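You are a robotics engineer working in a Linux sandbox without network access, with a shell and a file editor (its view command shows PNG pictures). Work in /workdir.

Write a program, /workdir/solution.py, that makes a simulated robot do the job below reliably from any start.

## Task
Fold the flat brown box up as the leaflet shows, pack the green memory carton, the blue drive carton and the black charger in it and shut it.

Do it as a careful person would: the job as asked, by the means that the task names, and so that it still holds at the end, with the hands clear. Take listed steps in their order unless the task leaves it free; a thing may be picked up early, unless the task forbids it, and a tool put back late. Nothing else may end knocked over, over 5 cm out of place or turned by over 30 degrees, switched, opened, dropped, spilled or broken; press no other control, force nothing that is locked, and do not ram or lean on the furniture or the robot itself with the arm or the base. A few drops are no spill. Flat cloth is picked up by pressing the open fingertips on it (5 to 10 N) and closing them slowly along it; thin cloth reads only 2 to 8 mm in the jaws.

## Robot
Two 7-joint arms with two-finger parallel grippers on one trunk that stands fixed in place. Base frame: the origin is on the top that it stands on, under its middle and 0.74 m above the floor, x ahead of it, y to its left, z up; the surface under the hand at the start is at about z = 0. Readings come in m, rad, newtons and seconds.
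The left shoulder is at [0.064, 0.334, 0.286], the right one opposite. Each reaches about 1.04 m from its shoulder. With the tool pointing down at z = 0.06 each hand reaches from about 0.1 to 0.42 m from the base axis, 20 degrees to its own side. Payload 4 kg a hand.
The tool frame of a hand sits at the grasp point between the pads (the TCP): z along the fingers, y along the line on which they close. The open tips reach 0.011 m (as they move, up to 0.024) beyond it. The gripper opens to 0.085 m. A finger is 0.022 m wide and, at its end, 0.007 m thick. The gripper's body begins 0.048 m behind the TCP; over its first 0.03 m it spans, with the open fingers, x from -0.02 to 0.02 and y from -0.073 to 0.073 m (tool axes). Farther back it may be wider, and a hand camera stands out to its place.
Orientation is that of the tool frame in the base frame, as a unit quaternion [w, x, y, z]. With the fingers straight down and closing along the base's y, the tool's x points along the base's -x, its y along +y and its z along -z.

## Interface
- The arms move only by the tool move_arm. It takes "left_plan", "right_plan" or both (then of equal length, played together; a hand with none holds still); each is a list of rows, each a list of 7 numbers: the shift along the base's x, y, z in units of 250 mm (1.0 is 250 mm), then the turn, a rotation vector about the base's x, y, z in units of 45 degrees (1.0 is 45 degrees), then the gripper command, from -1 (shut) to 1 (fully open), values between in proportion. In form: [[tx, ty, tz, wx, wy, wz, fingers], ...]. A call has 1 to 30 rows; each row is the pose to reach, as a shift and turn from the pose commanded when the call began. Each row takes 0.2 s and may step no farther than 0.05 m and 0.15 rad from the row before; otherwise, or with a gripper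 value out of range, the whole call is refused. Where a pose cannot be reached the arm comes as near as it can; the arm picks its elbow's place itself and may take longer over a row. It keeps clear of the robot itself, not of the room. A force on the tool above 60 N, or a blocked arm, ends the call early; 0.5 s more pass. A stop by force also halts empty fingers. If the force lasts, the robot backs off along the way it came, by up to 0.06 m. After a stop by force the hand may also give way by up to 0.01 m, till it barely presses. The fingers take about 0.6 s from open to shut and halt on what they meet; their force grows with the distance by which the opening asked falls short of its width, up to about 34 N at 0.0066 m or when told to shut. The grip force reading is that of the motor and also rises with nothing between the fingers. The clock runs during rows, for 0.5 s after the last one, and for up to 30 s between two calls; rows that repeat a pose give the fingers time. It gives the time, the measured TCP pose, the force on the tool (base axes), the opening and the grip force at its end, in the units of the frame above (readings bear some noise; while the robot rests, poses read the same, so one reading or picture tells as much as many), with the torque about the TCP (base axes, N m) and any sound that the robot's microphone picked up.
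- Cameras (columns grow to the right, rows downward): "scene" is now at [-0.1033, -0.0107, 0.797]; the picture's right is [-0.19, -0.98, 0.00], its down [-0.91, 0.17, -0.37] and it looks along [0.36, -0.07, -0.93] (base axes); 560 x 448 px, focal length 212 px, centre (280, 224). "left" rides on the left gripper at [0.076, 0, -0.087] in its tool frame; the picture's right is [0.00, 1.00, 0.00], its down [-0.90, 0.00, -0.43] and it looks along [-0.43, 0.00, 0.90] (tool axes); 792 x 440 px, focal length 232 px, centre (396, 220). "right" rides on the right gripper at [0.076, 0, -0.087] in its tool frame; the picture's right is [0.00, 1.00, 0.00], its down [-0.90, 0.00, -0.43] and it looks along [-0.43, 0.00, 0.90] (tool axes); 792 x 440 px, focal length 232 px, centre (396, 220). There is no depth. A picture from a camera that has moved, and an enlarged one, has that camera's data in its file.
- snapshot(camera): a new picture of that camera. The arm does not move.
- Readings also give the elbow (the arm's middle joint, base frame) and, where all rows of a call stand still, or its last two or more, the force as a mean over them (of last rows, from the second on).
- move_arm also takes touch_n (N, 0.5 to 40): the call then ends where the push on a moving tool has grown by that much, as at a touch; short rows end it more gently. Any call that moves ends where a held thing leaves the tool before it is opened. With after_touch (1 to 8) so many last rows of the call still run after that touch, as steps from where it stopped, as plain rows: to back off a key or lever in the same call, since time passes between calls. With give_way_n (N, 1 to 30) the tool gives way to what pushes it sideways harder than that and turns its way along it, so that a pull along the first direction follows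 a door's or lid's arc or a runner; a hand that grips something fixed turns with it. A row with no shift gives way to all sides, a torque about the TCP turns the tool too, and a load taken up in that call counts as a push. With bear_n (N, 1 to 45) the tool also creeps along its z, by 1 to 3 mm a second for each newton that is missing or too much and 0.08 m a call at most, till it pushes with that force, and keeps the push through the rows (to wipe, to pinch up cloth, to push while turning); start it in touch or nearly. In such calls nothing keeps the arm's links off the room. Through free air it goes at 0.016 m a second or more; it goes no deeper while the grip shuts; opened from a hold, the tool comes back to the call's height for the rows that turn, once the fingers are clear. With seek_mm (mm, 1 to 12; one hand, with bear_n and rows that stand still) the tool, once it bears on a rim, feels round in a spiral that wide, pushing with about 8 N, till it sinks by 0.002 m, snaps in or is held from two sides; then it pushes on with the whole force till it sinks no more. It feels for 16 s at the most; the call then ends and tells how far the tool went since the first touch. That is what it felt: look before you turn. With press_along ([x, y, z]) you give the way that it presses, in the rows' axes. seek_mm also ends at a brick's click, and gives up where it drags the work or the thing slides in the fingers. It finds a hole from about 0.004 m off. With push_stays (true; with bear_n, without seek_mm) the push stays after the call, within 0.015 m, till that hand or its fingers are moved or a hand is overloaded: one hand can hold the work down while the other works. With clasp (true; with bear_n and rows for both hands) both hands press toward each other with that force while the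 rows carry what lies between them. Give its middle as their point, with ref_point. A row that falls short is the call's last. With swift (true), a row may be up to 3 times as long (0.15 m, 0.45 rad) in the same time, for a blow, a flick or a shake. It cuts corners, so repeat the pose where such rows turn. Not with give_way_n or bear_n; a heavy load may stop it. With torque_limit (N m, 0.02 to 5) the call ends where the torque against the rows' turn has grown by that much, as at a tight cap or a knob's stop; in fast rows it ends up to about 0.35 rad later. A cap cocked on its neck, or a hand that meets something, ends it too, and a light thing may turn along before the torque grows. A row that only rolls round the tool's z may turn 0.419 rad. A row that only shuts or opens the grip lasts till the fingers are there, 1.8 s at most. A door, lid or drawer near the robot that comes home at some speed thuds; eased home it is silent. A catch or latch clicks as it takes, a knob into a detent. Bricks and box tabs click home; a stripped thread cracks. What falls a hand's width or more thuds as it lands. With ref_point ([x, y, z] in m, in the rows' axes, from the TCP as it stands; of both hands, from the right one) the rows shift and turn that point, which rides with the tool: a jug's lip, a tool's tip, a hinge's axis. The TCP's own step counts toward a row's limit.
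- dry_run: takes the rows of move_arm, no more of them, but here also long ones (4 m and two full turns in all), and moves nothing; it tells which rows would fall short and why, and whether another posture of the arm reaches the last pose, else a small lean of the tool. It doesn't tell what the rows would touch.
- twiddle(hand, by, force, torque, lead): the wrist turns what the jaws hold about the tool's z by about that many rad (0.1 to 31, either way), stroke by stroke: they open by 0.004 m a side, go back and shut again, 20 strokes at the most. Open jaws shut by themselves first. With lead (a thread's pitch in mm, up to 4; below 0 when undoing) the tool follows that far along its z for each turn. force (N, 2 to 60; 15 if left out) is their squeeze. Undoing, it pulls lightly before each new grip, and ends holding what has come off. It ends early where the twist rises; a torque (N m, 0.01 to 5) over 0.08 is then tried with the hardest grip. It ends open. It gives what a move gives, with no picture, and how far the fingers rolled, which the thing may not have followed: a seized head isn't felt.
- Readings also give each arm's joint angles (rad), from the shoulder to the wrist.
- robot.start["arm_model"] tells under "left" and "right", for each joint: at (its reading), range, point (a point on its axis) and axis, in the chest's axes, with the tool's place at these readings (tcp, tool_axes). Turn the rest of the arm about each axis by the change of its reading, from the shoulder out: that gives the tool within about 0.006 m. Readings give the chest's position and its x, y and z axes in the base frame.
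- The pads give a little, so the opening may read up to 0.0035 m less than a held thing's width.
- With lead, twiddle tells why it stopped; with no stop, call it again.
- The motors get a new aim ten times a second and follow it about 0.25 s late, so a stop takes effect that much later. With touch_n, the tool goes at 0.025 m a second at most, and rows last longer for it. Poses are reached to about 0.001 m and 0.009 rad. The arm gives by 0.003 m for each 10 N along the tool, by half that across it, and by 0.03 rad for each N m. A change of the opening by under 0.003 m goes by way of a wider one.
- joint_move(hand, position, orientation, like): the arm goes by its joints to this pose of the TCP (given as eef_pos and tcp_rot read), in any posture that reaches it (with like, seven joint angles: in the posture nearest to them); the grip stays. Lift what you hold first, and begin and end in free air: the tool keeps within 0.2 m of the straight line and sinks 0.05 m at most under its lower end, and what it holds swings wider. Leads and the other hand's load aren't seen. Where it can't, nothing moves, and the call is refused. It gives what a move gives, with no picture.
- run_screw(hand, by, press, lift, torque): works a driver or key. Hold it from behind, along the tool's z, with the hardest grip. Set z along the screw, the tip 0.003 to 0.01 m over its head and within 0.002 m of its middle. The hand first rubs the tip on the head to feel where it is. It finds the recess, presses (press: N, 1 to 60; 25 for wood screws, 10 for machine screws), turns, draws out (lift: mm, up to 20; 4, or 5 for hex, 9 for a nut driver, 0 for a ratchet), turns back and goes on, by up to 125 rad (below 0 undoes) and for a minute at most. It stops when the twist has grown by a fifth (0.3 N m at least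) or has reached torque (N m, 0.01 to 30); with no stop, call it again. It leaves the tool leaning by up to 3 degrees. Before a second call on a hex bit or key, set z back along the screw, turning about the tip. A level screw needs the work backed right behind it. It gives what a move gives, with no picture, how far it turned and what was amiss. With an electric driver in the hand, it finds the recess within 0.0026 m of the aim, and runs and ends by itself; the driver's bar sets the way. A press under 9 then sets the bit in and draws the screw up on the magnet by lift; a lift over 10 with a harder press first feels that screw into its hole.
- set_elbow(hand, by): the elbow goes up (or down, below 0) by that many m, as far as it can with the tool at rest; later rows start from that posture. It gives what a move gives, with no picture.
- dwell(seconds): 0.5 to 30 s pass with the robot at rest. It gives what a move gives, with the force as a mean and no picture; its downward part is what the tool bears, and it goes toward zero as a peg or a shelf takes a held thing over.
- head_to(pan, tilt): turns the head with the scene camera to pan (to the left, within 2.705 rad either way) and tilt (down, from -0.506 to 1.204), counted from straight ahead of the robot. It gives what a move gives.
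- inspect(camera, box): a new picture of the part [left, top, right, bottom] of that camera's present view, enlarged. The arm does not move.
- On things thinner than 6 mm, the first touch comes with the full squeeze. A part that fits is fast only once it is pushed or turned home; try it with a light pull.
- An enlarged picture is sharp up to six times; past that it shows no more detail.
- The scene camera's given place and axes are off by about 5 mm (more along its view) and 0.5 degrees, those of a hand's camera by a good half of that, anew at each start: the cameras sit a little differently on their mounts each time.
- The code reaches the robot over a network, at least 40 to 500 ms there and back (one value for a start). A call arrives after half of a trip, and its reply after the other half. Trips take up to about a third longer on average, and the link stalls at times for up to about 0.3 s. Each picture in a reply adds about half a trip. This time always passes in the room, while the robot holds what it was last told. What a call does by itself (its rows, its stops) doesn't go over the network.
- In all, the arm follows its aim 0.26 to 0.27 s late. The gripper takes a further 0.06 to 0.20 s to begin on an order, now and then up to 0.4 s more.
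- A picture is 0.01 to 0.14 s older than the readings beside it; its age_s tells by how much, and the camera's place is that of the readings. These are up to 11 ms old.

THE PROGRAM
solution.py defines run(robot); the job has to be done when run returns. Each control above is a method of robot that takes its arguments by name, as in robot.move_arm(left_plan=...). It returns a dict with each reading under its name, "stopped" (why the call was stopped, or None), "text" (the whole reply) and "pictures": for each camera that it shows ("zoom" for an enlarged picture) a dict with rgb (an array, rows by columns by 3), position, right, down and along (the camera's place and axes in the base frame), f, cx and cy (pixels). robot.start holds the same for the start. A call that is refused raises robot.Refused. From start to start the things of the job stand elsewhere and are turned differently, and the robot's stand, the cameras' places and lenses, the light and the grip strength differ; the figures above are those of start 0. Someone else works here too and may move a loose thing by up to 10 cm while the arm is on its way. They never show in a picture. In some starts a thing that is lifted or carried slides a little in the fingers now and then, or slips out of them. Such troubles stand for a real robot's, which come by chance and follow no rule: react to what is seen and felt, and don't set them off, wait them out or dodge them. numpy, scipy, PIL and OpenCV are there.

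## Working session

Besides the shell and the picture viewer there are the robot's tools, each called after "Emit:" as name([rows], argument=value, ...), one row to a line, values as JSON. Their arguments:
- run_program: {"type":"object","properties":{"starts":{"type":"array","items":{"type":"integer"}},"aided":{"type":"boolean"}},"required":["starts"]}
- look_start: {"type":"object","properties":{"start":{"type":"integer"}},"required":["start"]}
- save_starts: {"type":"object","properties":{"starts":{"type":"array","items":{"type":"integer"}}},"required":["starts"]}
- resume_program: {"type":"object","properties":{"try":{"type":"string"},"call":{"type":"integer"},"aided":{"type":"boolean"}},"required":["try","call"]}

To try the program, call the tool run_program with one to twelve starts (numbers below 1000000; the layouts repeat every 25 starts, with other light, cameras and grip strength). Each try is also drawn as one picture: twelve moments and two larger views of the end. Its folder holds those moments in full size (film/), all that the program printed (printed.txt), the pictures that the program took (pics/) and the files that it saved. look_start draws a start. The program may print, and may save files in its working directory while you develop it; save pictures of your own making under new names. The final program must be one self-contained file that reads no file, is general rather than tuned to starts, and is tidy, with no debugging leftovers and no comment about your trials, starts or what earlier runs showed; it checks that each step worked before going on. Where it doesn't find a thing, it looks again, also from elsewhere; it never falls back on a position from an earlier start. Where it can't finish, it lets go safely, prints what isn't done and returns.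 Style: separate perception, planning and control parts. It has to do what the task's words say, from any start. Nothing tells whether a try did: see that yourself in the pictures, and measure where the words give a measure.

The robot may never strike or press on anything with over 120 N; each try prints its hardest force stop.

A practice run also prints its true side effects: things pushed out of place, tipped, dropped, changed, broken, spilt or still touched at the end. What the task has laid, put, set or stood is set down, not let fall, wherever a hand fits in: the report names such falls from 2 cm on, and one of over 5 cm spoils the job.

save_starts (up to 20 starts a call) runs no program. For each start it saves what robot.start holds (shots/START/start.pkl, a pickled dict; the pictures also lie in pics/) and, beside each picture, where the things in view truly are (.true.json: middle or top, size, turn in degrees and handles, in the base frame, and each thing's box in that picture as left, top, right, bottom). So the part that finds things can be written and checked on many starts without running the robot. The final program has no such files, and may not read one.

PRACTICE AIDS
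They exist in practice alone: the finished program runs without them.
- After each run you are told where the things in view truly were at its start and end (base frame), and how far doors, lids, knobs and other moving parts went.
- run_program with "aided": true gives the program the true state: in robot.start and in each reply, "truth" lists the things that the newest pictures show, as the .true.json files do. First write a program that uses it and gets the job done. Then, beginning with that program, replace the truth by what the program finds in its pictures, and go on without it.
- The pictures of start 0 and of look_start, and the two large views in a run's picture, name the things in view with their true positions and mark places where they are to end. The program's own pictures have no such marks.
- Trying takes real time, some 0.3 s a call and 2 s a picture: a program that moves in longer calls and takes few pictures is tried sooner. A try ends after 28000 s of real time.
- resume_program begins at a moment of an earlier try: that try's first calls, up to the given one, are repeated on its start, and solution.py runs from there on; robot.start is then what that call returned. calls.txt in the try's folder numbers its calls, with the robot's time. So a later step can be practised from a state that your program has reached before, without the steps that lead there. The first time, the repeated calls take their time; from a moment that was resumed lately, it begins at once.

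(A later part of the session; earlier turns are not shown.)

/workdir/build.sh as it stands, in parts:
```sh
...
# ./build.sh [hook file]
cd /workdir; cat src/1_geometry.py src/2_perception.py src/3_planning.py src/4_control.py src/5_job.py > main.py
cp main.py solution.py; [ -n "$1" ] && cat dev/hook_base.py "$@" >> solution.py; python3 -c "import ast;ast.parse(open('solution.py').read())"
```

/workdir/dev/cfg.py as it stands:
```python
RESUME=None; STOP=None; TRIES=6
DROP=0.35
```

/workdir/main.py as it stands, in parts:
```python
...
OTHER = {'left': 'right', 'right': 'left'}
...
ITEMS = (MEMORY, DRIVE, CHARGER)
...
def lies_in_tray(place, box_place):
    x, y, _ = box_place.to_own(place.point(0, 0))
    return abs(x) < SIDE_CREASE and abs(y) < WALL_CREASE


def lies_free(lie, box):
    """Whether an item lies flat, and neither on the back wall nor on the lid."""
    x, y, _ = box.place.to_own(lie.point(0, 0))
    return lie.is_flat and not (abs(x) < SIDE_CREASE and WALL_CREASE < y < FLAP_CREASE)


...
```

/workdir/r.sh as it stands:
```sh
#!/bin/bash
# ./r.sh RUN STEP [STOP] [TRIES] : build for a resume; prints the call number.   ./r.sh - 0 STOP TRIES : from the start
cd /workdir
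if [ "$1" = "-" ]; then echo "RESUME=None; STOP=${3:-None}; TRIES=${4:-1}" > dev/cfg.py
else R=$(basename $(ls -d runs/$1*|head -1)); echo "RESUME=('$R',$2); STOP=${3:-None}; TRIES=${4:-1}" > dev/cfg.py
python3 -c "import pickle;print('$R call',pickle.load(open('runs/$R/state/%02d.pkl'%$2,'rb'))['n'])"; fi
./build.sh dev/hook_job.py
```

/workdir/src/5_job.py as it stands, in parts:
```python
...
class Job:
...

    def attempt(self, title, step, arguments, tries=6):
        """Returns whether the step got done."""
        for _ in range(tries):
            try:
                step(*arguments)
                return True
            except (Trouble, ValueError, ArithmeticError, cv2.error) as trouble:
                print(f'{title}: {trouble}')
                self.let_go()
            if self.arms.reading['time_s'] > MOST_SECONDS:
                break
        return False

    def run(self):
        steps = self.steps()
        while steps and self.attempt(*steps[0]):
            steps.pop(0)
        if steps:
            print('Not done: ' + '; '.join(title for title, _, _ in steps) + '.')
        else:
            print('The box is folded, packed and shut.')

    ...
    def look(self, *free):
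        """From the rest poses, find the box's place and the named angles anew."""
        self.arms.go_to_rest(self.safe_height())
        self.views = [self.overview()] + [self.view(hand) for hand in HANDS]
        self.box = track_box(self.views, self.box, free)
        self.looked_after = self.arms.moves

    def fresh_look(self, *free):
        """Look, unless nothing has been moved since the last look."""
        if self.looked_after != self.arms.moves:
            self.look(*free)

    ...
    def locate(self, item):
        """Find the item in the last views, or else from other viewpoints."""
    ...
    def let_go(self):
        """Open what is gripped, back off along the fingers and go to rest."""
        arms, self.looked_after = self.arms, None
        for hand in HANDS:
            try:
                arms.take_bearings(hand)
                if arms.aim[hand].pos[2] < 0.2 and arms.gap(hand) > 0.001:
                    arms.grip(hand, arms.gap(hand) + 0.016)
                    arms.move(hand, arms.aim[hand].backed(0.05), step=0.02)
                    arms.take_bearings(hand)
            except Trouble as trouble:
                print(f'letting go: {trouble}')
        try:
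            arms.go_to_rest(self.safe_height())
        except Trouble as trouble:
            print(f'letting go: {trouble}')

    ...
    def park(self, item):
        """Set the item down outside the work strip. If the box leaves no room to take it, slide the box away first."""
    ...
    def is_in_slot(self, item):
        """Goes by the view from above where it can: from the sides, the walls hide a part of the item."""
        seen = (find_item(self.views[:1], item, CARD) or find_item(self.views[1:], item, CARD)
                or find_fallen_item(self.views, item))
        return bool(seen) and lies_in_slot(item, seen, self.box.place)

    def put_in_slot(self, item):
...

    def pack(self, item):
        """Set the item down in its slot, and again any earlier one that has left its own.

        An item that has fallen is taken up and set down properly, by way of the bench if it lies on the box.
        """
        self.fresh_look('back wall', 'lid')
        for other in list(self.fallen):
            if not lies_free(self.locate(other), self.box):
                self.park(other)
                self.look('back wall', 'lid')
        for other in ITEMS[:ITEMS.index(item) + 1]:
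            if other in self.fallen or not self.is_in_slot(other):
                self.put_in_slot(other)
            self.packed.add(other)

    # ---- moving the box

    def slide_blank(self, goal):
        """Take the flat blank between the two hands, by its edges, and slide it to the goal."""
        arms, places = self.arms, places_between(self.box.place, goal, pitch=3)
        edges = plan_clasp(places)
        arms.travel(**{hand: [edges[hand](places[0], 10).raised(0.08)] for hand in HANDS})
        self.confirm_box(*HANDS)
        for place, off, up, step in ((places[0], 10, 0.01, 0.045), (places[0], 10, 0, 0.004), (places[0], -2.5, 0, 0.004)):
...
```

```bash
cd /workdir; python3 - <<'E'
p='src/5_job.py'; s=open(p).read()
old=s[s.index("    def pack(self, item):"):s.index("    # ---- moving the box")]
new='''    def is_crammed(self):
        """Whether all items lie flat in the tray, but so close together that the fingers fail to take them again."""
        return len(self.failed_grasps) > 1 and all(
            lie.is_flat and lies_in_tray(lie, self.box.place) for lie in map(self.locate, ITEMS))

    def pack(self, item):
        """Set the item down in its slot, and again any earlier one that has left its own.

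        An item that has fallen is taken up and set down properly, by way of the bench if it lies on the box.
        """
        def comes_later(other):
            return not (other in self.fallen and lies_in_tray(self.lies[other], self.box.place))

        self.fresh_look('back wall', 'lid')
        if self.is_crammed():
            self.packed.update(ITEMS)
            return
        for other in list(self.fallen):
            if not lies_free(self.locate(other), self.box):
                self.park(other)
                self.look('back wall', 'lid')
        for other in sorted(ITEMS[:ITEMS.index(item) + 1], key=comes_later):
            if other in self.fallen or not self.is_in_slot(other):
                self.put_in_slot(other)
            self.packed.add(other)

'''
s=s.replace(old,new)
s=s.replace('''    def attempt(self, title''','''    def say(self, text):
        """Print the text, with left and right as they are in the room."""
        if isinstance(self.arms.robot, Mirror):
            text = re.sub(r'(left|right)(?= (hand|side|front|back|lid))', lambda word: OTHER[word.group(1)], text)
        print(text)

    def attempt(self, title''')
s=s.replace("print(f'{title}: {trouble}')","self.say(f'{title}: {trouble}')")
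s=s.replace("print('Not done: '","self.say('Not done: '").replace("print('The box is folded","self.say('The box is folded").replace("print(f'letting go","self.say(f'letting go")
open(p,'w').write(s)
E
./r.sh - 0 None 6; echo "DROP=0.3" >> dev/cfg.py; cat dev/cfg.py; grep -n "print(" main.py
```

```text
RESUME=None; STOP=None; TRIES=6
DROP=0.3
786:        def footprint(solids, margin):
797:        self.bare = (seen | footprint([items[lifted]], 4)) & ~footprint(others, 1) & ~footprint(box.slabs().values(), 9)
798:        harmless = seen | footprint([*items.values(), *box.slabs().values()], 4)
1543:        print(text)
```

Emit:
run_program(starts=[125,126,130,132,136,145,149,158,168,139,141,153], aided=true)

```text
start 125: the program ran to its end; ended at 1111 s after 503 calls; force stops 0; side effects: none; picture: runs/067_start125/film.png
truly, at the start (base frame, m): flat brown box middle [0.151, -0.158, 0.002], turned -84.0 degrees; green memory carton middle [0.135, 0.138, 0.009], turned 39.0 degrees; flat brown box inside top [0.153, -0.158, 0.003], turned -84.0 degrees; blue drive carton middle [0.324, 0.077, 0.009], turned -166.0 degrees; black charger middle [0.165, -0.354, 0.012], turned -40.0 degrees; hole punch lever middle [0.52, -0.592, 0.058], turned to -0.0 degrees (shut 0.0, open 16.0); leaflet middle [0.533, -0.134, 0.133], turned -87.0 degrees; hole punch middle [0.53, -0.59, 0.019], turned -82.0 degrees; rubber stamp middle [0.56, -0.45, 0.039], turned -110.0 degrees; flat brown box lid flap middle [0.402, -0.131, 0.002], turned to 0.0 degrees (shut 90.0, open 0.0); flat brown box left lid wing middle [0.314, -0.026, 0.002], turned to 0.0 degrees (shut 90.0, open 0.0); flat brown box lid middle [0.323, -0.139, 0.002], turned to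 -0.0 degrees (shut 90.0, open 0.0); duct tape middle [0.53, 0.31, 0.024], turned -90.0 degrees; flat brown box right lid wing middle [0.338, -0.252, 0.002], turned to 0.0 degrees (shut 90.0, open 0.0); flat brown box left back ear middle [0.226, -0.025, 0.002], turned to 0.0 degrees (shut 90.0, open 0.0)
truly, at the end (base frame, m): flat brown box middle [0.251, 0.12, 0.002], turned -179.0 degrees; flat brown box inside top [0.251, 0.119, 0.003], turned -179.0 degrees; flat brown box wall top middle [0.25, 0.184, 0.047], turned to 88.7 degrees (shut 90.0, open 0.0); flat brown box front wall middle [0.25, 0.187, 0.024], turned to 89.3 degrees (shut 90.0, open 0.0); flat brown box lid flap middle [0.25, 0.175, 0.029], turned to 86.8 degrees (shut 90.0, open 0.0); flat brown box inner wall middle [0.25, 0.18, 0.025], turned to 90.4 degrees (shut 90.0, open 0.0); flat brown box left lid wing middle [0.348, 0.117, 0.03], turned to 90.8 degrees (shut 90.0, open 0.0); flat brown box left side middle [0.352, 0.121, 0.024], turned to 90.1 degrees (shut 90.0, open 0.0); small screwdriver middle [0.231, 0.439, 0.076], turned -90.0 degrees; leaflet middle [0.533, -0.134, 0.133], turned -87.0 degrees; flat brown box lid middle [0.251, 0.113, 0.047], turned to 92.7 degrees (shut 90.0, open 0.0); duct tape middle [0.53, 0.31, 0.024], turned -90.0 degrees; screwdriver stand middle [0.23, 0.44, 0.023], turned -90.0 degrees; flat brown box back wall middle [0.252, 0.053, 0.024], turned to 87.2 degrees (shut 90.0, open 0.0); flat brown box right lid wing middle [0.155, 0.115, 0.03], turned to 92.2 degrees (shut 90.0, open 0.0); flat brown box right side middle [0.149, 0.119, 0.024], turned to 89.4 degrees (shut 90.0, open 0.0)
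truly, parts that move: hole punch lever turns from 0 (shut) to 16 (open) degrees: -0 at the start, -0 to -0 on the way, -0 at the end; flat brown box lid flap turns from 90 (shut) to 0 (open) degrees: 0 at the start, 0 to 114.1 on the way, 86.8 at the end; flat brown box left lid wing turns from 90 (shut) to 0 (open) degrees: 0 at the start, 0 to 154.1 on the way, 90.8 at the end; flat brown box lid turns from 90 (shut) to 0 (open) degrees: -0 at the start, -0.4 to 92.7 on the way, 92.7 at the end; flat brown box right lid wing turns from 90 (shut) to 0 (open) degrees: 0 at the start, -0.1 to 156.3 on the way, 92.2 at the end; flat brown box left back ear turns from 90 (shut) to 0 (open) degrees: 0 at the start, -3.3 to 152.4 on the way, 89.4 at the end; flat brown box right back ear turns from 90 (shut) to 0 (open) degrees: 0 at the start, -5.1 to 149.4 on the way, 89.3 at the end; flat brown box back wall turns from 90 (shut) to 0 (open) degrees: -0 at the start, -0.1 to 90.6 on the way, 87.2 at the end
DROP blue  [ 17. -57.  94.] -> [ 17. -32.  38.] -179.0 37 #418
pack the blue drive carton: forced
pack the blue drive carton: the blue drive carton does not lie as it did
DONE t1109 r1179 {'lf': 86.8, 'l': 92.7, 'bw': 87.2, 'iw': 90.4}

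start 126: the program ran to its end; ended at 1076 s after 483 calls; force stops 0; side effects: none; picture: runs/067_start126/film.png
truly, at the start (base frame, m): flat brown box middle [0.088, 0.159, 0.002], turned -88.0 degrees; green memory carton middle [0.188, 0.557, 0.009], turned 48.0 degrees; flat brown box inside top [0.089, 0.159, 0.003], turned -88.0 degrees; blue drive carton middle [0.22, 0.392, 0.009], turned -35.0 degrees; black charger middle [0.221, -0.043, 0.012], turned -50.0 degrees; duct tape middle [0.53, 0.61, 0.024], turned -90.0 degrees; small screwdriver middle [0.231, 0.739, 0.076], turned -90.0 degrees; leaflet middle [0.527, 0.172, 0.133], turned -89.0 degrees; flat brown box right lid wing middle [0.268, 0.052, 0.002], turned to 0.0 degrees (shut 90.0, open 0.0); flat brown box lid flap middle [0.34, 0.169, 0.002], turned to 0.0 degrees (shut 90.0, open 0.0); flat brown box lid middle [0.261, 0.166, 0.002], turned to -0.0 degrees (shut 90.0, open 0.0); screwdriver stand middle [0.23, 0.74, 0.023], turned -90.0 degrees; flat brown box right back ear middle [0.181, 0.039, 0.002], turned to 0.0 degrees (shut 90.0, open 0.0); rubber stamp middle [0.56, -0.15, 0.039], turned -110.0 degrees; flat brown box back wall middle [0.177, 0.163, 0.002], turned to -0.0 degrees (shut 90.0, open 0.0); flat brown box left lid wing middle [0.259, 0.28, 0.002], turned to 0.0 degrees (shut 90.0, open 0.0)
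truly, at the end (base frame, m): flat brown box middle [0.25, 0.123, 0.002], turned 179.0 degrees; flat brown box inside top [0.25, 0.121, 0.003], turned 179.0 degrees; flat brown box wall top middle [0.251, 0.186, 0.047], turned to 88.4 degrees (shut 90.0, open 0.0); hole punch lever middle [0.52, -0.291, 0.058], turned to -0.0 degrees (shut 0.0, open 16.0); leaflet middle [0.527, 0.172, 0.133], turned -89.0 degrees; flat brown box front wall middle [0.251, 0.189, 0.024], turned to 89.3 degrees (shut 90.0, open 0.0); flat brown box inner wall middle [0.251, 0.182, 0.025], turned to 90.7 degrees (shut 90.0, open 0.0); flat brown box lid flap middle [0.251, 0.178, 0.022], turned to 85.7 degrees (shut 90.0, open 0.0); flat brown box left side middle [0.351, 0.12, 0.024], turned to 90.1 degrees (shut 90.0, open 0.0); flat brown box left lid wing middle [0.347, 0.116, 0.026], turned to 90.3 degrees (shut 90.0, open 0.0); flat brown box lid middle [0.25, 0.117, 0.043], turned to 94.2 degrees (shut 90.0, open 0.0); hole punch middle [0.53, -0.29, 0.019], turned -82.0 degrees; rubber stamp middle [0.56, -0.15, 0.039], turned -110.0 degrees; flat brown box back wall middle [0.248, 0.056, 0.024], turned to 88.9 degrees (shut 90.0, open 0.0); flat brown box right lid wing middle [0.153, 0.121, 0.026], turned to 91.8 degrees (shut 90.0, open 0.0); flat brown box right side middle [0.148, 0.125, 0.024], turned to 89.6 degrees (shut 90.0, open 0.0)
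truly, parts that move: flat brown box right lid wing turns from 90 (shut) to 0 (open) degrees: 0 at the start, 0 to 155.7 on the way, 91.8 at the end; flat brown box lid flap turns from 90 (shut) to 0 (open) degrees: 0 at the start, 0 to 116.7 on the way, 85.7 at the end; flat brown box lid turns from 90 (shut) to 0 (open) degrees: -0 at the start, -0.3 to 94.2 on the way, 94.2 at the end; flat brown box right back ear turns from 90 (shut) to 0 (open) degrees: 0 at the start, -1.2 to 151.9 on the way, 89.5 at the end; flat brown box back wall turns from 90 (shut) to 0 (open) degrees: -0 at the start, -0.3 to 90.6 on the way, 88.9 at the end; flat brown box left lid wing turns from 90 (shut) to 0 (open) degrees: 0 at the start, 0 to 153.3 on the way, 90.3 at the end; hole punch lever turns from 0 (shut) to 16 (open) degrees: -0 at the start, -0 to -0 on the way, -0 at the end; flat brown box left back ear turns from 90 (shut) to 0 (open) degrees: 0 at the start, -0.2 to 149.5 on the way, 89.5 at the end
clear the bench: the item came down on something
pack the green memory carton: the green memory carton is not square in the fingers
DROP blue  [  8. -40.  95.] -> [  5. -31.  39.] -7.0 36 #406
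pack the blue drive carton: forced
DONE t1075 r1138 {'lf': 85.7, 'l': 94.2, 'bw': 88.9, 'iw': 90.7}

start 130: the program ran to its end; ended at 1336 s after 552 calls; force stops 0; side effects: none; picture: runs/067_start130/film.png
truly, at the start (base frame, m): flat brown box middle [0.161, -0.072, 0.002], turned -106.0 degrees; green memory carton middle [0.093, 0.216, 0.009], turned -78.0 degrees; flat brown box inside top [0.163, -0.072, 0.003], turned -106.0 degrees; blue drive carton middle [0.215, 0.265, 0.009], turned 70.0 degrees; black charger middle [0.239, -0.31, 0.012], turned 141.0 degrees; leaflet middle [0.534, 0.045, 0.133], turned -87.0 degrees; rubber stamp middle [0.56, -0.35, 0.039], turned -110.0 degrees; flat brown box lid flap middle [0.404, -0.143, 0.002], turned to 0.0 degrees (shut 90.0, open 0.0); hole punch lever middle [0.52, -0.492, 0.058], turned to -0.0 degrees (shut 0.0, open 16.0); flat brown box right lid wing middle [0.298, -0.23, 0.002], turned to 0.0 degrees (shut 90.0, open 0.0); flat brown box left lid wing middle [0.362, -0.012, 0.002], turned to 0.0 degrees (shut 90.0, open 0.0); flat brown box lid middle [0.327, -0.12, 0.002], turned to -0.0 degrees (shut 90.0, open 0.0); flat brown box left back ear middle [0.281, 0.022, 0.002], turned to 0.0 degrees (shut 90.0, open 0.0); hole punch middle [0.53, -0.49, 0.019], turned -82.0 degrees; flat brown box right back ear middle [0.211, -0.216, 0.002], turned to 0.0 degrees (shut 90.0, open 0.0); flat brown box left side middle [0.196, 0.047, 0.002], turned to 0.0 degrees (shut 90.0, open 0.0)
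truly, at the end (base frame, m): flat brown box inside top [0.253, 0.12, 0.003], turned 179.0 degrees; flat brown box wall top middle [0.254, 0.185, 0.047], turned to 89.7 degrees (shut 90.0, open 0.0); flat brown box front wall middle [0.254, 0.188, 0.024], turned to 89.3 degrees (shut 90.0, open 0.0); flat brown box inner wall middle [0.254, 0.181, 0.025], turned to 89.4 degrees (shut 90.0, open 0.0); flat brown box lid flap middle [0.254, 0.177, 0.027], turned to 86.0 degrees (shut 90.0, open 0.0); flat brown box left lid wing middle [0.35, 0.116, 0.029], turned to 90.2 degrees (shut 90.0, open 0.0); flat brown box left side middle [0.355, 0.12, 0.024], turned to 89.5 degrees (shut 90.0, open 0.0); flat brown box lid middle [0.253, 0.114, 0.046], turned to 93.6 degrees (shut 90.0, open 0.0); rubber stamp middle [0.56, -0.35, 0.039], turned -110.0 degrees; flat brown box left back ear middle [0.329, 0.057, 0.024], turned to 89.4 degrees (shut 90.0, open 0.0); duct tape middle [0.53, 0.41, 0.024], turned -90.0 degrees; flat brown box back wall middle [0.252, 0.054, 0.024], turned to 87.2 degrees (shut 90.0, open 0.0); leaflet middle [0.534, 0.045, 0.133], turned -87.0 degrees; flat brown box right lid wing middle [0.157, 0.118, 0.029], turned to 91.0 degrees (shut 90.0, open 0.0); hole punch lever middle [0.52, -0.492, 0.058], turned to -0.0 degrees (shut 0.0, open 16.0); flat brown box right side middle [0.152, 0.123, 0.024], turned to 89.5 degrees (shut 90.0, open 0.0)
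truly, parts that move: flat brown box lid flap turns from 90 (shut) to 0 (open) degrees: 0 at the start, 0 to 113 on the way, 86 at the end; hole punch lever turns from 0 (shut) to 16 (open) degrees: -0 at the start, -0 to -0 on the way, -0 at the end; flat brown box right lid wing turns from 90 (shut) to 0 (open) degrees: 0 at the start, 0 to 154.4 on the way, 91 at the end; flat brown box left lid wing turns from 90 (shut) to 0 (open) degrees: 0 at the start, 0 to 153.2 on the way, 90.2 at the end; flat brown box lid turns from 90 (shut) to 0 (open) degrees: -0 at the start, -0.2 to 93.6 on the way, 93.6 at the end; flat brown box left back ear turns from 90 (shut) to 0 (open) degrees: 0 at the start, -2.9 to 153.7 on the way, 89.4 at the end; flat brown box right back ear turns from 90 (shut) to 0 (open) degrees: 0 at the start, -5.6 to 148.9 on the way, 89.4 at the end; flat brown box left side turns from 90 (shut) to 0 (open) degrees: 0 at the start, 0 to 135.8 on the way, 89.5 at the end
fold in the right back ear: the box has moved
raise the front wall: the edge of the card did not go into the jaws
pack the black charger: the black charger does not lie in its place
pack the black charger: the fingers came down on something by the black charger
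DONE t1335 r1441 {'lf': 86.0, 'l': 93.6, 'bw': 87.2, 'iw': 89.4}

start 132: the program ran to its end; ended at 1086 s after 510 calls; force stops 0; side effects: none; picture: runs/067_start132/film.png
truly, at the start (base frame, m): flat brown box middle [0.209, 0.06, 0.002], turned 96.0 degrees; green memory carton middle [0.183, -0.207, 0.009], turned -156.0 degrees; flat brown box inside top [0.207, 0.06, 0.003], turned 96.0 degrees; blue drive carton middle [0.061, -0.209, 0.009], turned -80.0 degrees; black charger middle [0.19, 0.451, 0.012], turned -146.0 degrees; flat brown box left front ear middle [0.313, -0.053, 0.002], turned to -0.0 degrees (shut 90.0, open 0.0); flat brown box inner wall middle [0.349, 0.075, 0.002], turned to -0.0 degrees (shut 90.0, open 0.0); flat brown box wall top middle [0.324, 0.072, 0.002], turned to -0.0 degrees (shut 90.0, open 0.0); flat brown box front wall middle [0.298, 0.07, 0.002], turned to -0.0 degrees (shut 90.0, open 0.0); flat brown box left side middle [0.222, -0.063, 0.002], turned to 0.0 degrees (shut 90.0, open 0.0); flat brown box left back ear middle [0.134, -0.072, 0.002], turned to 0.0 degrees (shut 90.0, open 0.0); flat brown box right front ear middle [0.287, 0.193, 0.002], turned to -0.0 degrees (shut 90.0, open 0.0); flat brown box back wall middle [0.12, 0.051, 0.002], turned to -0.0 degrees (shut 90.0, open 0.0); flat brown box right side middle [0.196, 0.184, 0.002], turned to 0.0 degrees (shut 90.0, open 0.0); flat brown box left lid wing middle [0.046, -0.071, 0.002], turned to 0.0 degrees (shut 90.0, open 0.0)
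truly, at the end (base frame, m): flat brown box inside top [0.253, -0.117, 0.003], turned 1.0 degrees; flat brown box wall top middle [0.254, -0.182, 0.047], turned to 90.1 degrees (shut 90.0, open 0.0); flat brown box front wall middle [0.254, -0.185, 0.024], turned to 89.3 degrees (shut 90.0, open 0.0); flat brown box inner wall middle [0.254, -0.178, 0.024], turned to 89.0 degrees (shut 90.0, open 0.0); flat brown box lid flap middle [0.254, -0.174, 0.022], turned to 85.1 degrees (shut 90.0, open 0.0); flat brown box right side middle [0.354, -0.117, 0.024], turned to 90.1 degrees (shut 90.0, open 0.0); flat brown box right lid wing middle [0.35, -0.113, 0.026], turned to 89.4 degrees (shut 90.0, open 0.0); flat brown box lid middle [0.253, -0.112, 0.043], turned to 94.7 degrees (shut 90.0, open 0.0); flat brown box back wall middle [0.252, -0.051, 0.024], turned to 88.4 degrees (shut 90.0, open 0.0); flat brown box left lid wing middle [0.155, -0.115, 0.026], turned to 88.6 degrees (shut 90.0, open 0.0); flat brown box left side middle [0.151, -0.12, 0.024], turned to 89.6 degrees (shut 90.0, open 0.0); screw rack middle [0.19, -0.455, 0.007], turned 90.0 degrees; screwdriver stand middle [0.07, -0.44, 0.023], turned 90.0 degrees
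truly, parts that move: flat brown box left front ear turns from 90 (shut) to 0 (open) degrees: -0 at the start, -0 to 150.7 on the way, 89.6 at the end; flat brown box inner wall turns from 90 (shut) to 0 (open) degrees: -0 at the start, -5.7 to 109.6 on the way, 89 at the end; flat brown box wall top turns from 90 (shut) to 0 (open) degrees: -0 at the start, -0 to 96.6 on the way, 90.1 at the end; flat brown box front wall turns from 90 (shut) to 0 (open) degrees: -0 at the start, -0.1 to 93 on the way, 89.3 at the end; flat brown box left side turns from 90 (shut) to 0 (open) degrees: 0 at the start, 0 to 134.1 on the way, 89.6 at the end; flat brown box left back ear turns from 90 (shut) to 0 (open) degrees: 0 at the start, -0.2 to 145.1 on the way, 89.4 at the end; flat brown box right front ear turns from 90 (shut) to 0 (open) degrees: -0 at the start, -0.7 to 147.1 on the way, 89.6 at the end; flat brown box back wall turns from 90 (shut) to 0 (open) degrees: -0 at the start, -0.3 to 90.6 on the way, 88.4 at the end
clear the bench: the blue drive carton is not square in the fingers
roll the inner wall over and latch it: the inner wall has slipped up between the fingers
DONE t1085 r1116 {'iw': 89.0, 'bw': 88.4, 'l': 94.7, 'lf': 85.1}

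start 136: the program ran to its end; ended at 1005 s after 466 calls; force stops 0; side effects: none; picture: runs/067_start136/film.png
truly, at the start (base frame, m): flat brown box middle [0.129, -0.001, 0.002], turned -89.0 degrees; green memory carton middle [0.195, 0.257, 0.009], turned 5.0 degrees; flat brown box inside top [0.13, -0.001, 0.003], turned -89.0 degrees; blue drive carton middle [0.322, 0.243, 0.009], turned 108.0 degrees; black charger middle [0.229, -0.298, 0.012], turned -104.0 degrees; leaflet middle [0.531, -0.038, 0.133], turned -89.0 degrees; duct tape middle [0.53, 0.41, 0.024], turned -90.0 degrees; flat brown box lid flap middle [0.382, 0.001, 0.002], turned to 0.0 degrees (shut 90.0, open 0.0); flat brown box lid middle [0.302, 0.0, 0.002], turned to -0.0 degrees (shut 90.0, open 0.0); flat brown box right lid wing middle [0.306, -0.114, 0.002], turned to 0.0 degrees (shut 90.0, open 0.0); flat brown box back wall middle [0.218, -0.001, 0.002], turned to -0.0 degrees (shut 90.0, open 0.0); flat brown box right back ear middle [0.219, -0.125, 0.002], turned to 0.0 degrees (shut 90.0, open 0.0); flat brown box left lid wing middle [0.304, 0.114, 0.002], turned to 0.0 degrees (shut 90.0, open 0.0); flat brown box left back ear middle [0.216, 0.123, 0.002], turned to 0.0 degrees (shut 90.0, open 0.0); flat brown box right side middle [0.13, -0.126, 0.002], turned to 0.0 degrees (shut 90.0, open 0.0); small screwdriver middle [0.231, 0.539, 0.076], turned -90.0 degrees
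truly, at the end (base frame, m): flat brown box inside top [0.254, 0.117, 0.003], turned 179.0 degrees; flat brown box wall top middle [0.255, 0.182, 0.047], turned to 89.8 degrees (shut 90.0, open 0.0); flat brown box front wall middle [0.255, 0.185, 0.024], turned to 89.3 degrees (shut 90.0, open 0.0); flat brown box inner wall middle [0.255, 0.178, 0.024], turned to 89.3 degrees (shut 90.0, open 0.0); flat brown box lid flap middle [0.255, 0.174, 0.027], turned to 86.0 degrees (shut 90.0, open 0.0); flat brown box left lid wing middle [0.352, 0.113, 0.029], turned to 88.8 degrees (shut 90.0, open 0.0); flat brown box left side middle [0.356, 0.118, 0.024], turned to 90.2 degrees (shut 90.0, open 0.0); flat brown box lid middle [0.254, 0.111, 0.046], turned to 93.5 degrees (shut 90.0, open 0.0); rubber stamp middle [0.56, -0.35, 0.039], turned -110.0 degrees; duct tape middle [0.53, 0.41, 0.024], turned -90.0 degrees; flat brown box back wall middle [0.254, 0.051, 0.024], turned to 87.2 degrees (shut 90.0, open 0.0); leaflet middle [0.531, -0.038, 0.133], turned -89.0 degrees; hole punch lever middle [0.52, -0.491, 0.058], turned to -0.0 degrees (shut 0.0, open 16.0); flat brown box right lid wing middle [0.157, 0.115, 0.029], turned to 90.1 degrees (shut 90.0, open 0.0); flat brown box right side middle [0.153, 0.119, 0.024], turned to 89.5 degrees (shut 90.0, open 0.0); small screwdriver middle [0.231, 0.539, 0.076], turned -90.0 degrees
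truly, parts that move: flat brown box lid flap turns from 90 (shut) to 0 (open) degrees: 0 at the start, 0 to 112.8 on the way, 86 at the end; flat brown box lid turns from 90 (shut) to 0 (open) degrees: -0 at the start, -0.3 to 93.5 on the way, 93.5 at the end; flat brown box right lid wing turns from 90 (shut) to 0 (open) degrees: 0 at the start, -0.1 to 153.1 on the way, 90.1 at the end; flat brown box back wall turns from 90 (shut) to 0 (open) degrees: -0 at the start, -0.1 to 90.6 on the way, 87.2 at the end; flat brown box right back ear turns from 90 (shut) to 0 (open) degrees: 0 at the start, -3.4 to 150.2 on the way, 89.4 at the end; flat brown box left lid wing turns from 90 (shut) to 0 (open) degrees: 0 at the start, -0.1 to 151.1 on the way, 88.8 at the end; flat brown box left back ear turns from 90 (shut) to 0 (open) degrees: 0 at the start, -3.3 to 152.5 on the way, 89.4 at the end; flat brown box right side turns from 90 (shut) to 0 (open) degrees: 0 at the start, 0 to 136.1 on the way, 89.5 at the end
pack the black charger: the black charger does not lie as it did
DONE t1004 r1033 {'lf': 86.0, 'l': 93.5, 'bw': 87.2, 'iw': 89.3}

start 145: the program ran to its end; ended at 913 s after 445 calls; force stops 0; side effects: none; picture: runs/067_start145/film.png
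truly, at the start (base frame, m): flat brown box middle [0.142, 0.035, 0.002], turned -89.0 degrees; green memory carton middle [0.276, 0.434, 0.009], turned 126.0 degrees; flat brown box inside top [0.144, 0.035, 0.003], turned -89.0 degrees; blue drive carton middle [0.285, 0.317, 0.009], turned 18.0 degrees; black charger middle [0.027, -0.154, 0.012], turned -66.0 degrees; leaflet middle [0.533, 0.099, 0.133], turned -92.0 degrees; flat brown box lid flap middle [0.395, 0.039, 0.002], turned to 0.0 degrees (shut 90.0, open 0.0); flat brown box lid middle [0.316, 0.038, 0.002], turned to -0.0 degrees (shut 90.0, open 0.0); flat brown box right lid wing middle [0.32, -0.076, 0.002], turned to 0.0 degrees (shut 90.0, open 0.0); duct tape middle [0.53, 0.51, 0.024], turned -90.0 degrees; flat brown box back wall middle [0.232, 0.036, 0.002], turned to -0.0 degrees (shut 90.0, open 0.0); flat brown box left lid wing middle [0.317, 0.151, 0.002], turned to 0.0 degrees (shut 90.0, open 0.0); flat brown box right back ear middle [0.233, -0.088, 0.002], turned to 0.0 degrees (shut 90.0, open 0.0); flat brown box left back ear middle [0.229, 0.16, 0.002], turned to 0.0 degrees (shut 90.0, open 0.0); screwdriver stand middle [0.23, 0.64, 0.023], turned -90.0 degrees; flat brown box right side middle [0.144, -0.089, 0.002], turned to 0.0 degrees (shut 90.0, open 0.0)
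truly, at the end (base frame, m): flat brown box middle [0.254, 0.122, 0.002], turned 178.0 degrees; flat brown box inside top [0.254, 0.12, 0.003], turned 178.0 degrees; flat brown box wall top middle [0.256, 0.185, 0.047], turned to 88.1 degrees (shut 90.0, open 0.0); flat brown box front wall middle [0.256, 0.188, 0.024], turned to 89.3 degrees (shut 90.0, open 0.0); flat brown box lid flap middle [0.256, 0.177, 0.028], turned to 86.5 degrees (shut 90.0, open 0.0); flat brown box inner wall middle [0.256, 0.181, 0.025], turned to 91.0 degrees (shut 90.0, open 0.0); flat brown box left lid wing middle [0.351, 0.114, 0.03], turned to 89.3 degrees (shut 90.0, open 0.0); flat brown box left side middle [0.356, 0.118, 0.024], turned to 90.3 degrees (shut 90.0, open 0.0); flat brown box lid middle [0.254, 0.114, 0.046], turned to 93.0 degrees (shut 90.0, open 0.0); hole punch lever middle [0.52, -0.392, 0.058], turned to -0.0 degrees (shut 0.0, open 16.0); rubber stamp middle [0.56, -0.25, 0.039], turned -110.0 degrees; leaflet middle [0.533, 0.099, 0.133], turned -92.0 degrees; hole punch middle [0.53, -0.39, 0.019], turned -82.0 degrees; flat brown box back wall middle [0.252, 0.054, 0.024], turned to 87.2 degrees (shut 90.0, open 0.0); flat brown box right lid wing middle [0.158, 0.12, 0.03], turned to 90.8 degrees (shut 90.0, open 0.0); flat brown box right side middle [0.153, 0.125, 0.024], turned to 89.5 degrees (shut 90.0, open 0.0)
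truly, parts that move: flat brown box lid flap turns from 90 (shut) to 0 (open) degrees: 0 at the start, 0 to 119.1 on the way, 86.5 at the end; flat brown box lid turns from 90 (shut) to 0 (open) degrees: -0 at the start, -0.2 to 93 on the way, 93 at the end; flat brown box right lid wing turns from 90 (shut) to 0 (open) degrees: 0 at the start, 0 to 154.3 on the way, 90.8 at the end; flat brown box back wall turns from 90 (shut) to 0 (open) degrees: -0 at the start, -0.2 to 90.6 on the way, 87.2 at the end; flat brown box left lid wing turns from 90 (shut) to 0 (open) degrees: 0 at the start, 0 to 152 on the way, 89.3 at the end; flat brown box right back ear turns from 90 (shut) to 0 (open) degrees: 0 at the start, -6.2 to 150.3 on the way, 89.3 at the end; flat brown box left back ear turns from 90 (shut) to 0 (open) degrees: 0 at the start, -1.7 to 151.7 on the way, 89.4 at the end; flat brown box right side turns from 90 (shut) to 0 (open) degrees: 0 at the start, 0 to 137.5 on the way, 89.5 at the end
DONE t912 r950 {'lf': 86.5, 'l': 93.0, 'bw': 87.2, 'iw': 91.0}

start 149: the program ran to its end; ended at 938 s after 484 calls; force stops 0; side effects: none; picture: runs/067_start149/film.png
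truly, at the start (base frame, m): flat brown box middle [0.23, -0.005, 0.002], turned 66.0 degrees; green memory carton middle [0.208, -0.256, 0.009], turned -42.0 degrees; flat brown box inside top [0.228, -0.005, 0.003], turned 66.0 degrees; blue drive carton middle [0.041, -0.156, 0.009], turned -31.0 degrees; black charger middle [0.178, 0.257, 0.012], turned -73.0 degrees; flat brown box right front ear middle [0.364, 0.071, 0.002], turned to -0.0 degrees (shut 90.0, open 0.0); flat brown box inner wall middle [0.359, -0.062, 0.002], turned to -0.0 degrees (shut 90.0, open 0.0); flat brown box right side middle [0.28, 0.108, 0.002], turned to 0.0 degrees (shut 90.0, open 0.0); flat brown box left front ear middle [0.264, -0.156, 0.002], turned to -0.0 degrees (shut 90.0, open 0.0); flat brown box wall top middle [0.335, -0.052, 0.002], turned to -0.0 degrees (shut 90.0, open 0.0); flat brown box front wall middle [0.312, -0.041, 0.002], turned to -0.0 degrees (shut 90.0, open 0.0); flat brown box right back ear middle [0.199, 0.144, 0.002], turned to 0.0 degrees (shut 90.0, open 0.0); flat brown box left side middle [0.18, -0.119, 0.002], turned to 0.0 degrees (shut 90.0, open 0.0); flat brown box back wall middle [0.148, 0.031, 0.002], turned to -0.0 degrees (shut 90.0, open 0.0)
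truly, at the end (base frame, m): flat brown box middle [0.253, -0.119, 0.002], turned 0.0 degrees; flat brown box inside top [0.253, -0.117, 0.003], turned 0.0 degrees; flat brown box wall top middle [0.253, -0.182, 0.047], turned to 86.9 degrees (shut 90.0, open 0.0); flat brown box front wall middle [0.253, -0.185, 0.024], turned to 89.3 degrees (shut 90.0, open 0.0); flat brown box inner wall middle [0.253, -0.178, 0.025], turned to 92.2 degrees (shut 90.0, open 0.0); flat brown box right side middle [0.354, -0.118, 0.024], turned to 89.7 degrees (shut 90.0, open 0.0); flat brown box right lid wing middle [0.349, -0.114, 0.026], turned to 91.0 degrees (shut 90.0, open 0.0); flat brown box lid middle [0.252, -0.113, 0.043], turned to 93.6 degrees (shut 90.0, open 0.0); flat brown box back wall middle [0.252, -0.052, 0.024], turned to 89.5 degrees (shut 90.0, open 0.0); flat brown box left lid wing middle [0.155, -0.116, 0.026], turned to 89.3 degrees (shut 90.0, open 0.0); flat brown box left side middle [0.151, -0.119, 0.024], turned to 89.5 degrees (shut 90.0, open 0.0); screw rack middle [0.19, -0.555, 0.007], turned 90.0 degrees; small screwdriver middle [0.069, -0.539, 0.076], turned 90.0 degrees; screwdriver stand middle [0.07, -0.54, 0.023], turned 90.0 degrees
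truly, parts that move: flat brown box right front ear turns from 90 (shut) to 0 (open) degrees: -0 at the start, -2.9 to 148.8 on the way, 89.6 at the end; flat brown box inner wall turns from 90 (shut) to 0 (open) degrees: -0 at the start, -7.1 to 109.4 on the way, 92.2 at the end; flat brown box right side turns from 90 (shut) to 0 (open) degrees: 0 at the start, 0 to 135.8 on the way, 89.7 at the end; flat brown box left front ear turns from 90 (shut) to 0 (open) degrees: -0 at the start, -3.2 to 146.6 on the way, 89.6 at the end; flat brown box wall top turns from 90 (shut) to 0 (open) degrees: -0 at the start, -0 to 98.6 on the way, 86.9 at the end; flat brown box front wall turns from 90 (shut) to 0 (open) degrees: -0 at the start, -0.1 to 91.4 on the way, 89.3 at the end; flat brown box right back ear turns from 90 (shut) to 0 (open) degrees: 0 at the start, -2.9 to 152.3 on the way, 89.5 at the end; flat brown box left side turns from 90 (shut) to 0 (open) degrees: 0 at the start, 0 to 136 on the way, 89.5 at the end
clear the bench: the fingers came down on something by the black charger
raise the front wall: the edge of the card did not go into the jaws
pack the green memory carton: a move was stopped: stopped in row 14 (right hand): the held thing left the tool; the commanded pose is now the measured one
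DONE t937 r1022 {'iw': 92.2, 'bw': 89.5, 'l': 93.6, 'lf': 86.5}

start 158: the program ran to its end; ended at 1043 s after 520 calls; force stops 0; side effects: blue drive carton was let fall 3 cm into its place; picture: runs/067_start158/film.png
truly, at the start (base frame, m): flat brown box middle [0.146, -0.141, 0.002], turned -87.0 degrees; green memory carton middle [0.13, 0.224, 0.009], turned -96.0 degrees; flat brown box inside top [0.148, -0.141, 0.003], turned -87.0 degrees; blue drive carton middle [0.181, 0.129, 0.009], turned 79.0 degrees; black charger middle [0.203, -0.407, 0.012], turned 162.0 degrees; leaflet middle [0.529, -0.175, 0.133], turned -91.0 degrees; hole punch lever middle [0.52, -0.592, 0.058], turned to -0.0 degrees (shut 0.0, open 16.0); hole punch middle [0.53, -0.59, 0.019], turned -82.0 degrees; rubber stamp middle [0.56, -0.45, 0.039], turned -110.0 degrees; flat brown box lid flap middle [0.399, -0.129, 0.002], turned to 0.0 degrees (shut 90.0, open 0.0); flat brown box left lid wing middle [0.317, -0.019, 0.002], turned to 0.0 degrees (shut 90.0, open 0.0); flat brown box lid middle [0.319, -0.133, 0.002], turned to -0.0 degrees (shut 90.0, open 0.0); flat brown box right lid wing middle [0.327, -0.246, 0.002], turned to 0.0 degrees (shut 90.0, open 0.0); flat brown box back wall middle [0.236, -0.137, 0.002], turned to -0.0 degrees (shut 90.0, open 0.0); flat brown box left back ear middle [0.229, -0.013, 0.002], turned to 0.0 degrees (shut 90.0, open 0.0)
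truly, at the end (base frame, m): flat brown box middle [0.252, 0.112, 0.002], turned -180.0 degrees; green memory carton middle [0.197, 0.108, 0.012], turned 1.0 degrees; flat brown box inside top [0.252, 0.111, 0.003], turned -180.0 degrees; blue drive carton middle [0.271, 0.199, 0.041], turned 18.0 degrees; black charger middle [0.343, 0.528, 0.012], turned -90.0 degrees; flat brown box wall top middle [0.251, 0.176, 0.047], turned to 88.9 degrees (shut 90.0, open 0.0); leaflet middle [0.529, -0.175, 0.133], turned -91.0 degrees; flat brown box lid flap middle [0.253, -0.079, 0.13], turned to 54.4 degrees (shut 90.0, open 0.0); flat brown box front wall middle [0.251, 0.179, 0.024], turned to 89.4 degrees (shut 90.0, open 0.0); flat brown box inner wall middle [0.251, 0.172, 0.025], turned to 90.2 degrees (shut 90.0, open 0.0); small screwdriver middle [0.231, 0.439, 0.076], turned -90.0 degrees; flat brown box left side middle [0.353, 0.113, 0.024], turned to 90.1 degrees (shut 90.0, open 0.0); duct tape middle [0.53, 0.31, 0.024], turned -90.0 degrees; flat brown box left lid wing middle [0.35, -0.025, 0.086], turned to 89.2 degrees (shut 90.0, open 0.0); screwdriver stand middle [0.23, 0.44, 0.023], turned -90.0 degrees; flat brown box left back ear middle [0.328, 0.048, 0.024], turned to 86.4 degrees (shut 90.0, open 0.0)
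truly, parts that move: hole punch lever turns from 0 (shut) to 16 (open) degrees: -0 at the start, -0 to -0 on the way, -0 at the end; flat brown box lid flap turns from 90 (shut) to 0 (open) degrees: 0 at the start, 0 to 107.7 on the way, 54.4 at the end; flat brown box left lid wing turns from 90 (shut) to 0 (open) degrees: 0 at the start, 0 to 151.9 on the way, 89.2 at the end; flat brown box lid turns from 90 (shut) to 0 (open) degrees: -0 at the start, -0.4 to 2.4 on the way, -0.4 at the end; flat brown box right lid wing turns from 90 (shut) to 0 (open) degrees: 0 at the start, -0.1 to 149.4 on the way, 87.9 at the end; flat brown box back wall turns from 90 (shut) to 0 (open) degrees: -0 at the start, -0.1 to 44.9 on the way, 41.3 at the end; flat brown box left back ear turns from 90 (shut) to 0 (open) degrees: 0 at the start, -7.9 to 149.3 on the way, 86.4 at the end; flat brown box right back ear turns from 90 (shut) to 0 (open) degrees: 0 at the start, -3.2 to 149.2 on the way, 85.9 at the end
clear the bench: the black charger is not square in the fingers
DROP green [-19. -73.  94.] -> [-16. -94.  35.] 1.0 42 #423
pack the green memory carton: forced
DROP blue  [ 23. -78.  94.] -> [ 22. -85.  42.] 17.0 46 #467
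pack the blue drive carton: forced
pack the blue drive carton: the fingers came down on the wall
pack the blue drive carton: the fingers came down on the wall
pack the blue drive carton: the fingers came down on the wall
pack the blue drive carton: the fingers came down on the wall
pack the blue drive carton: the fingers came down on the wall
FAILED at 17

start 168: the program ran to its end; ended at 1216 s after 510 calls; force stops 0; side effects: none; picture: runs/067_start168/film.png
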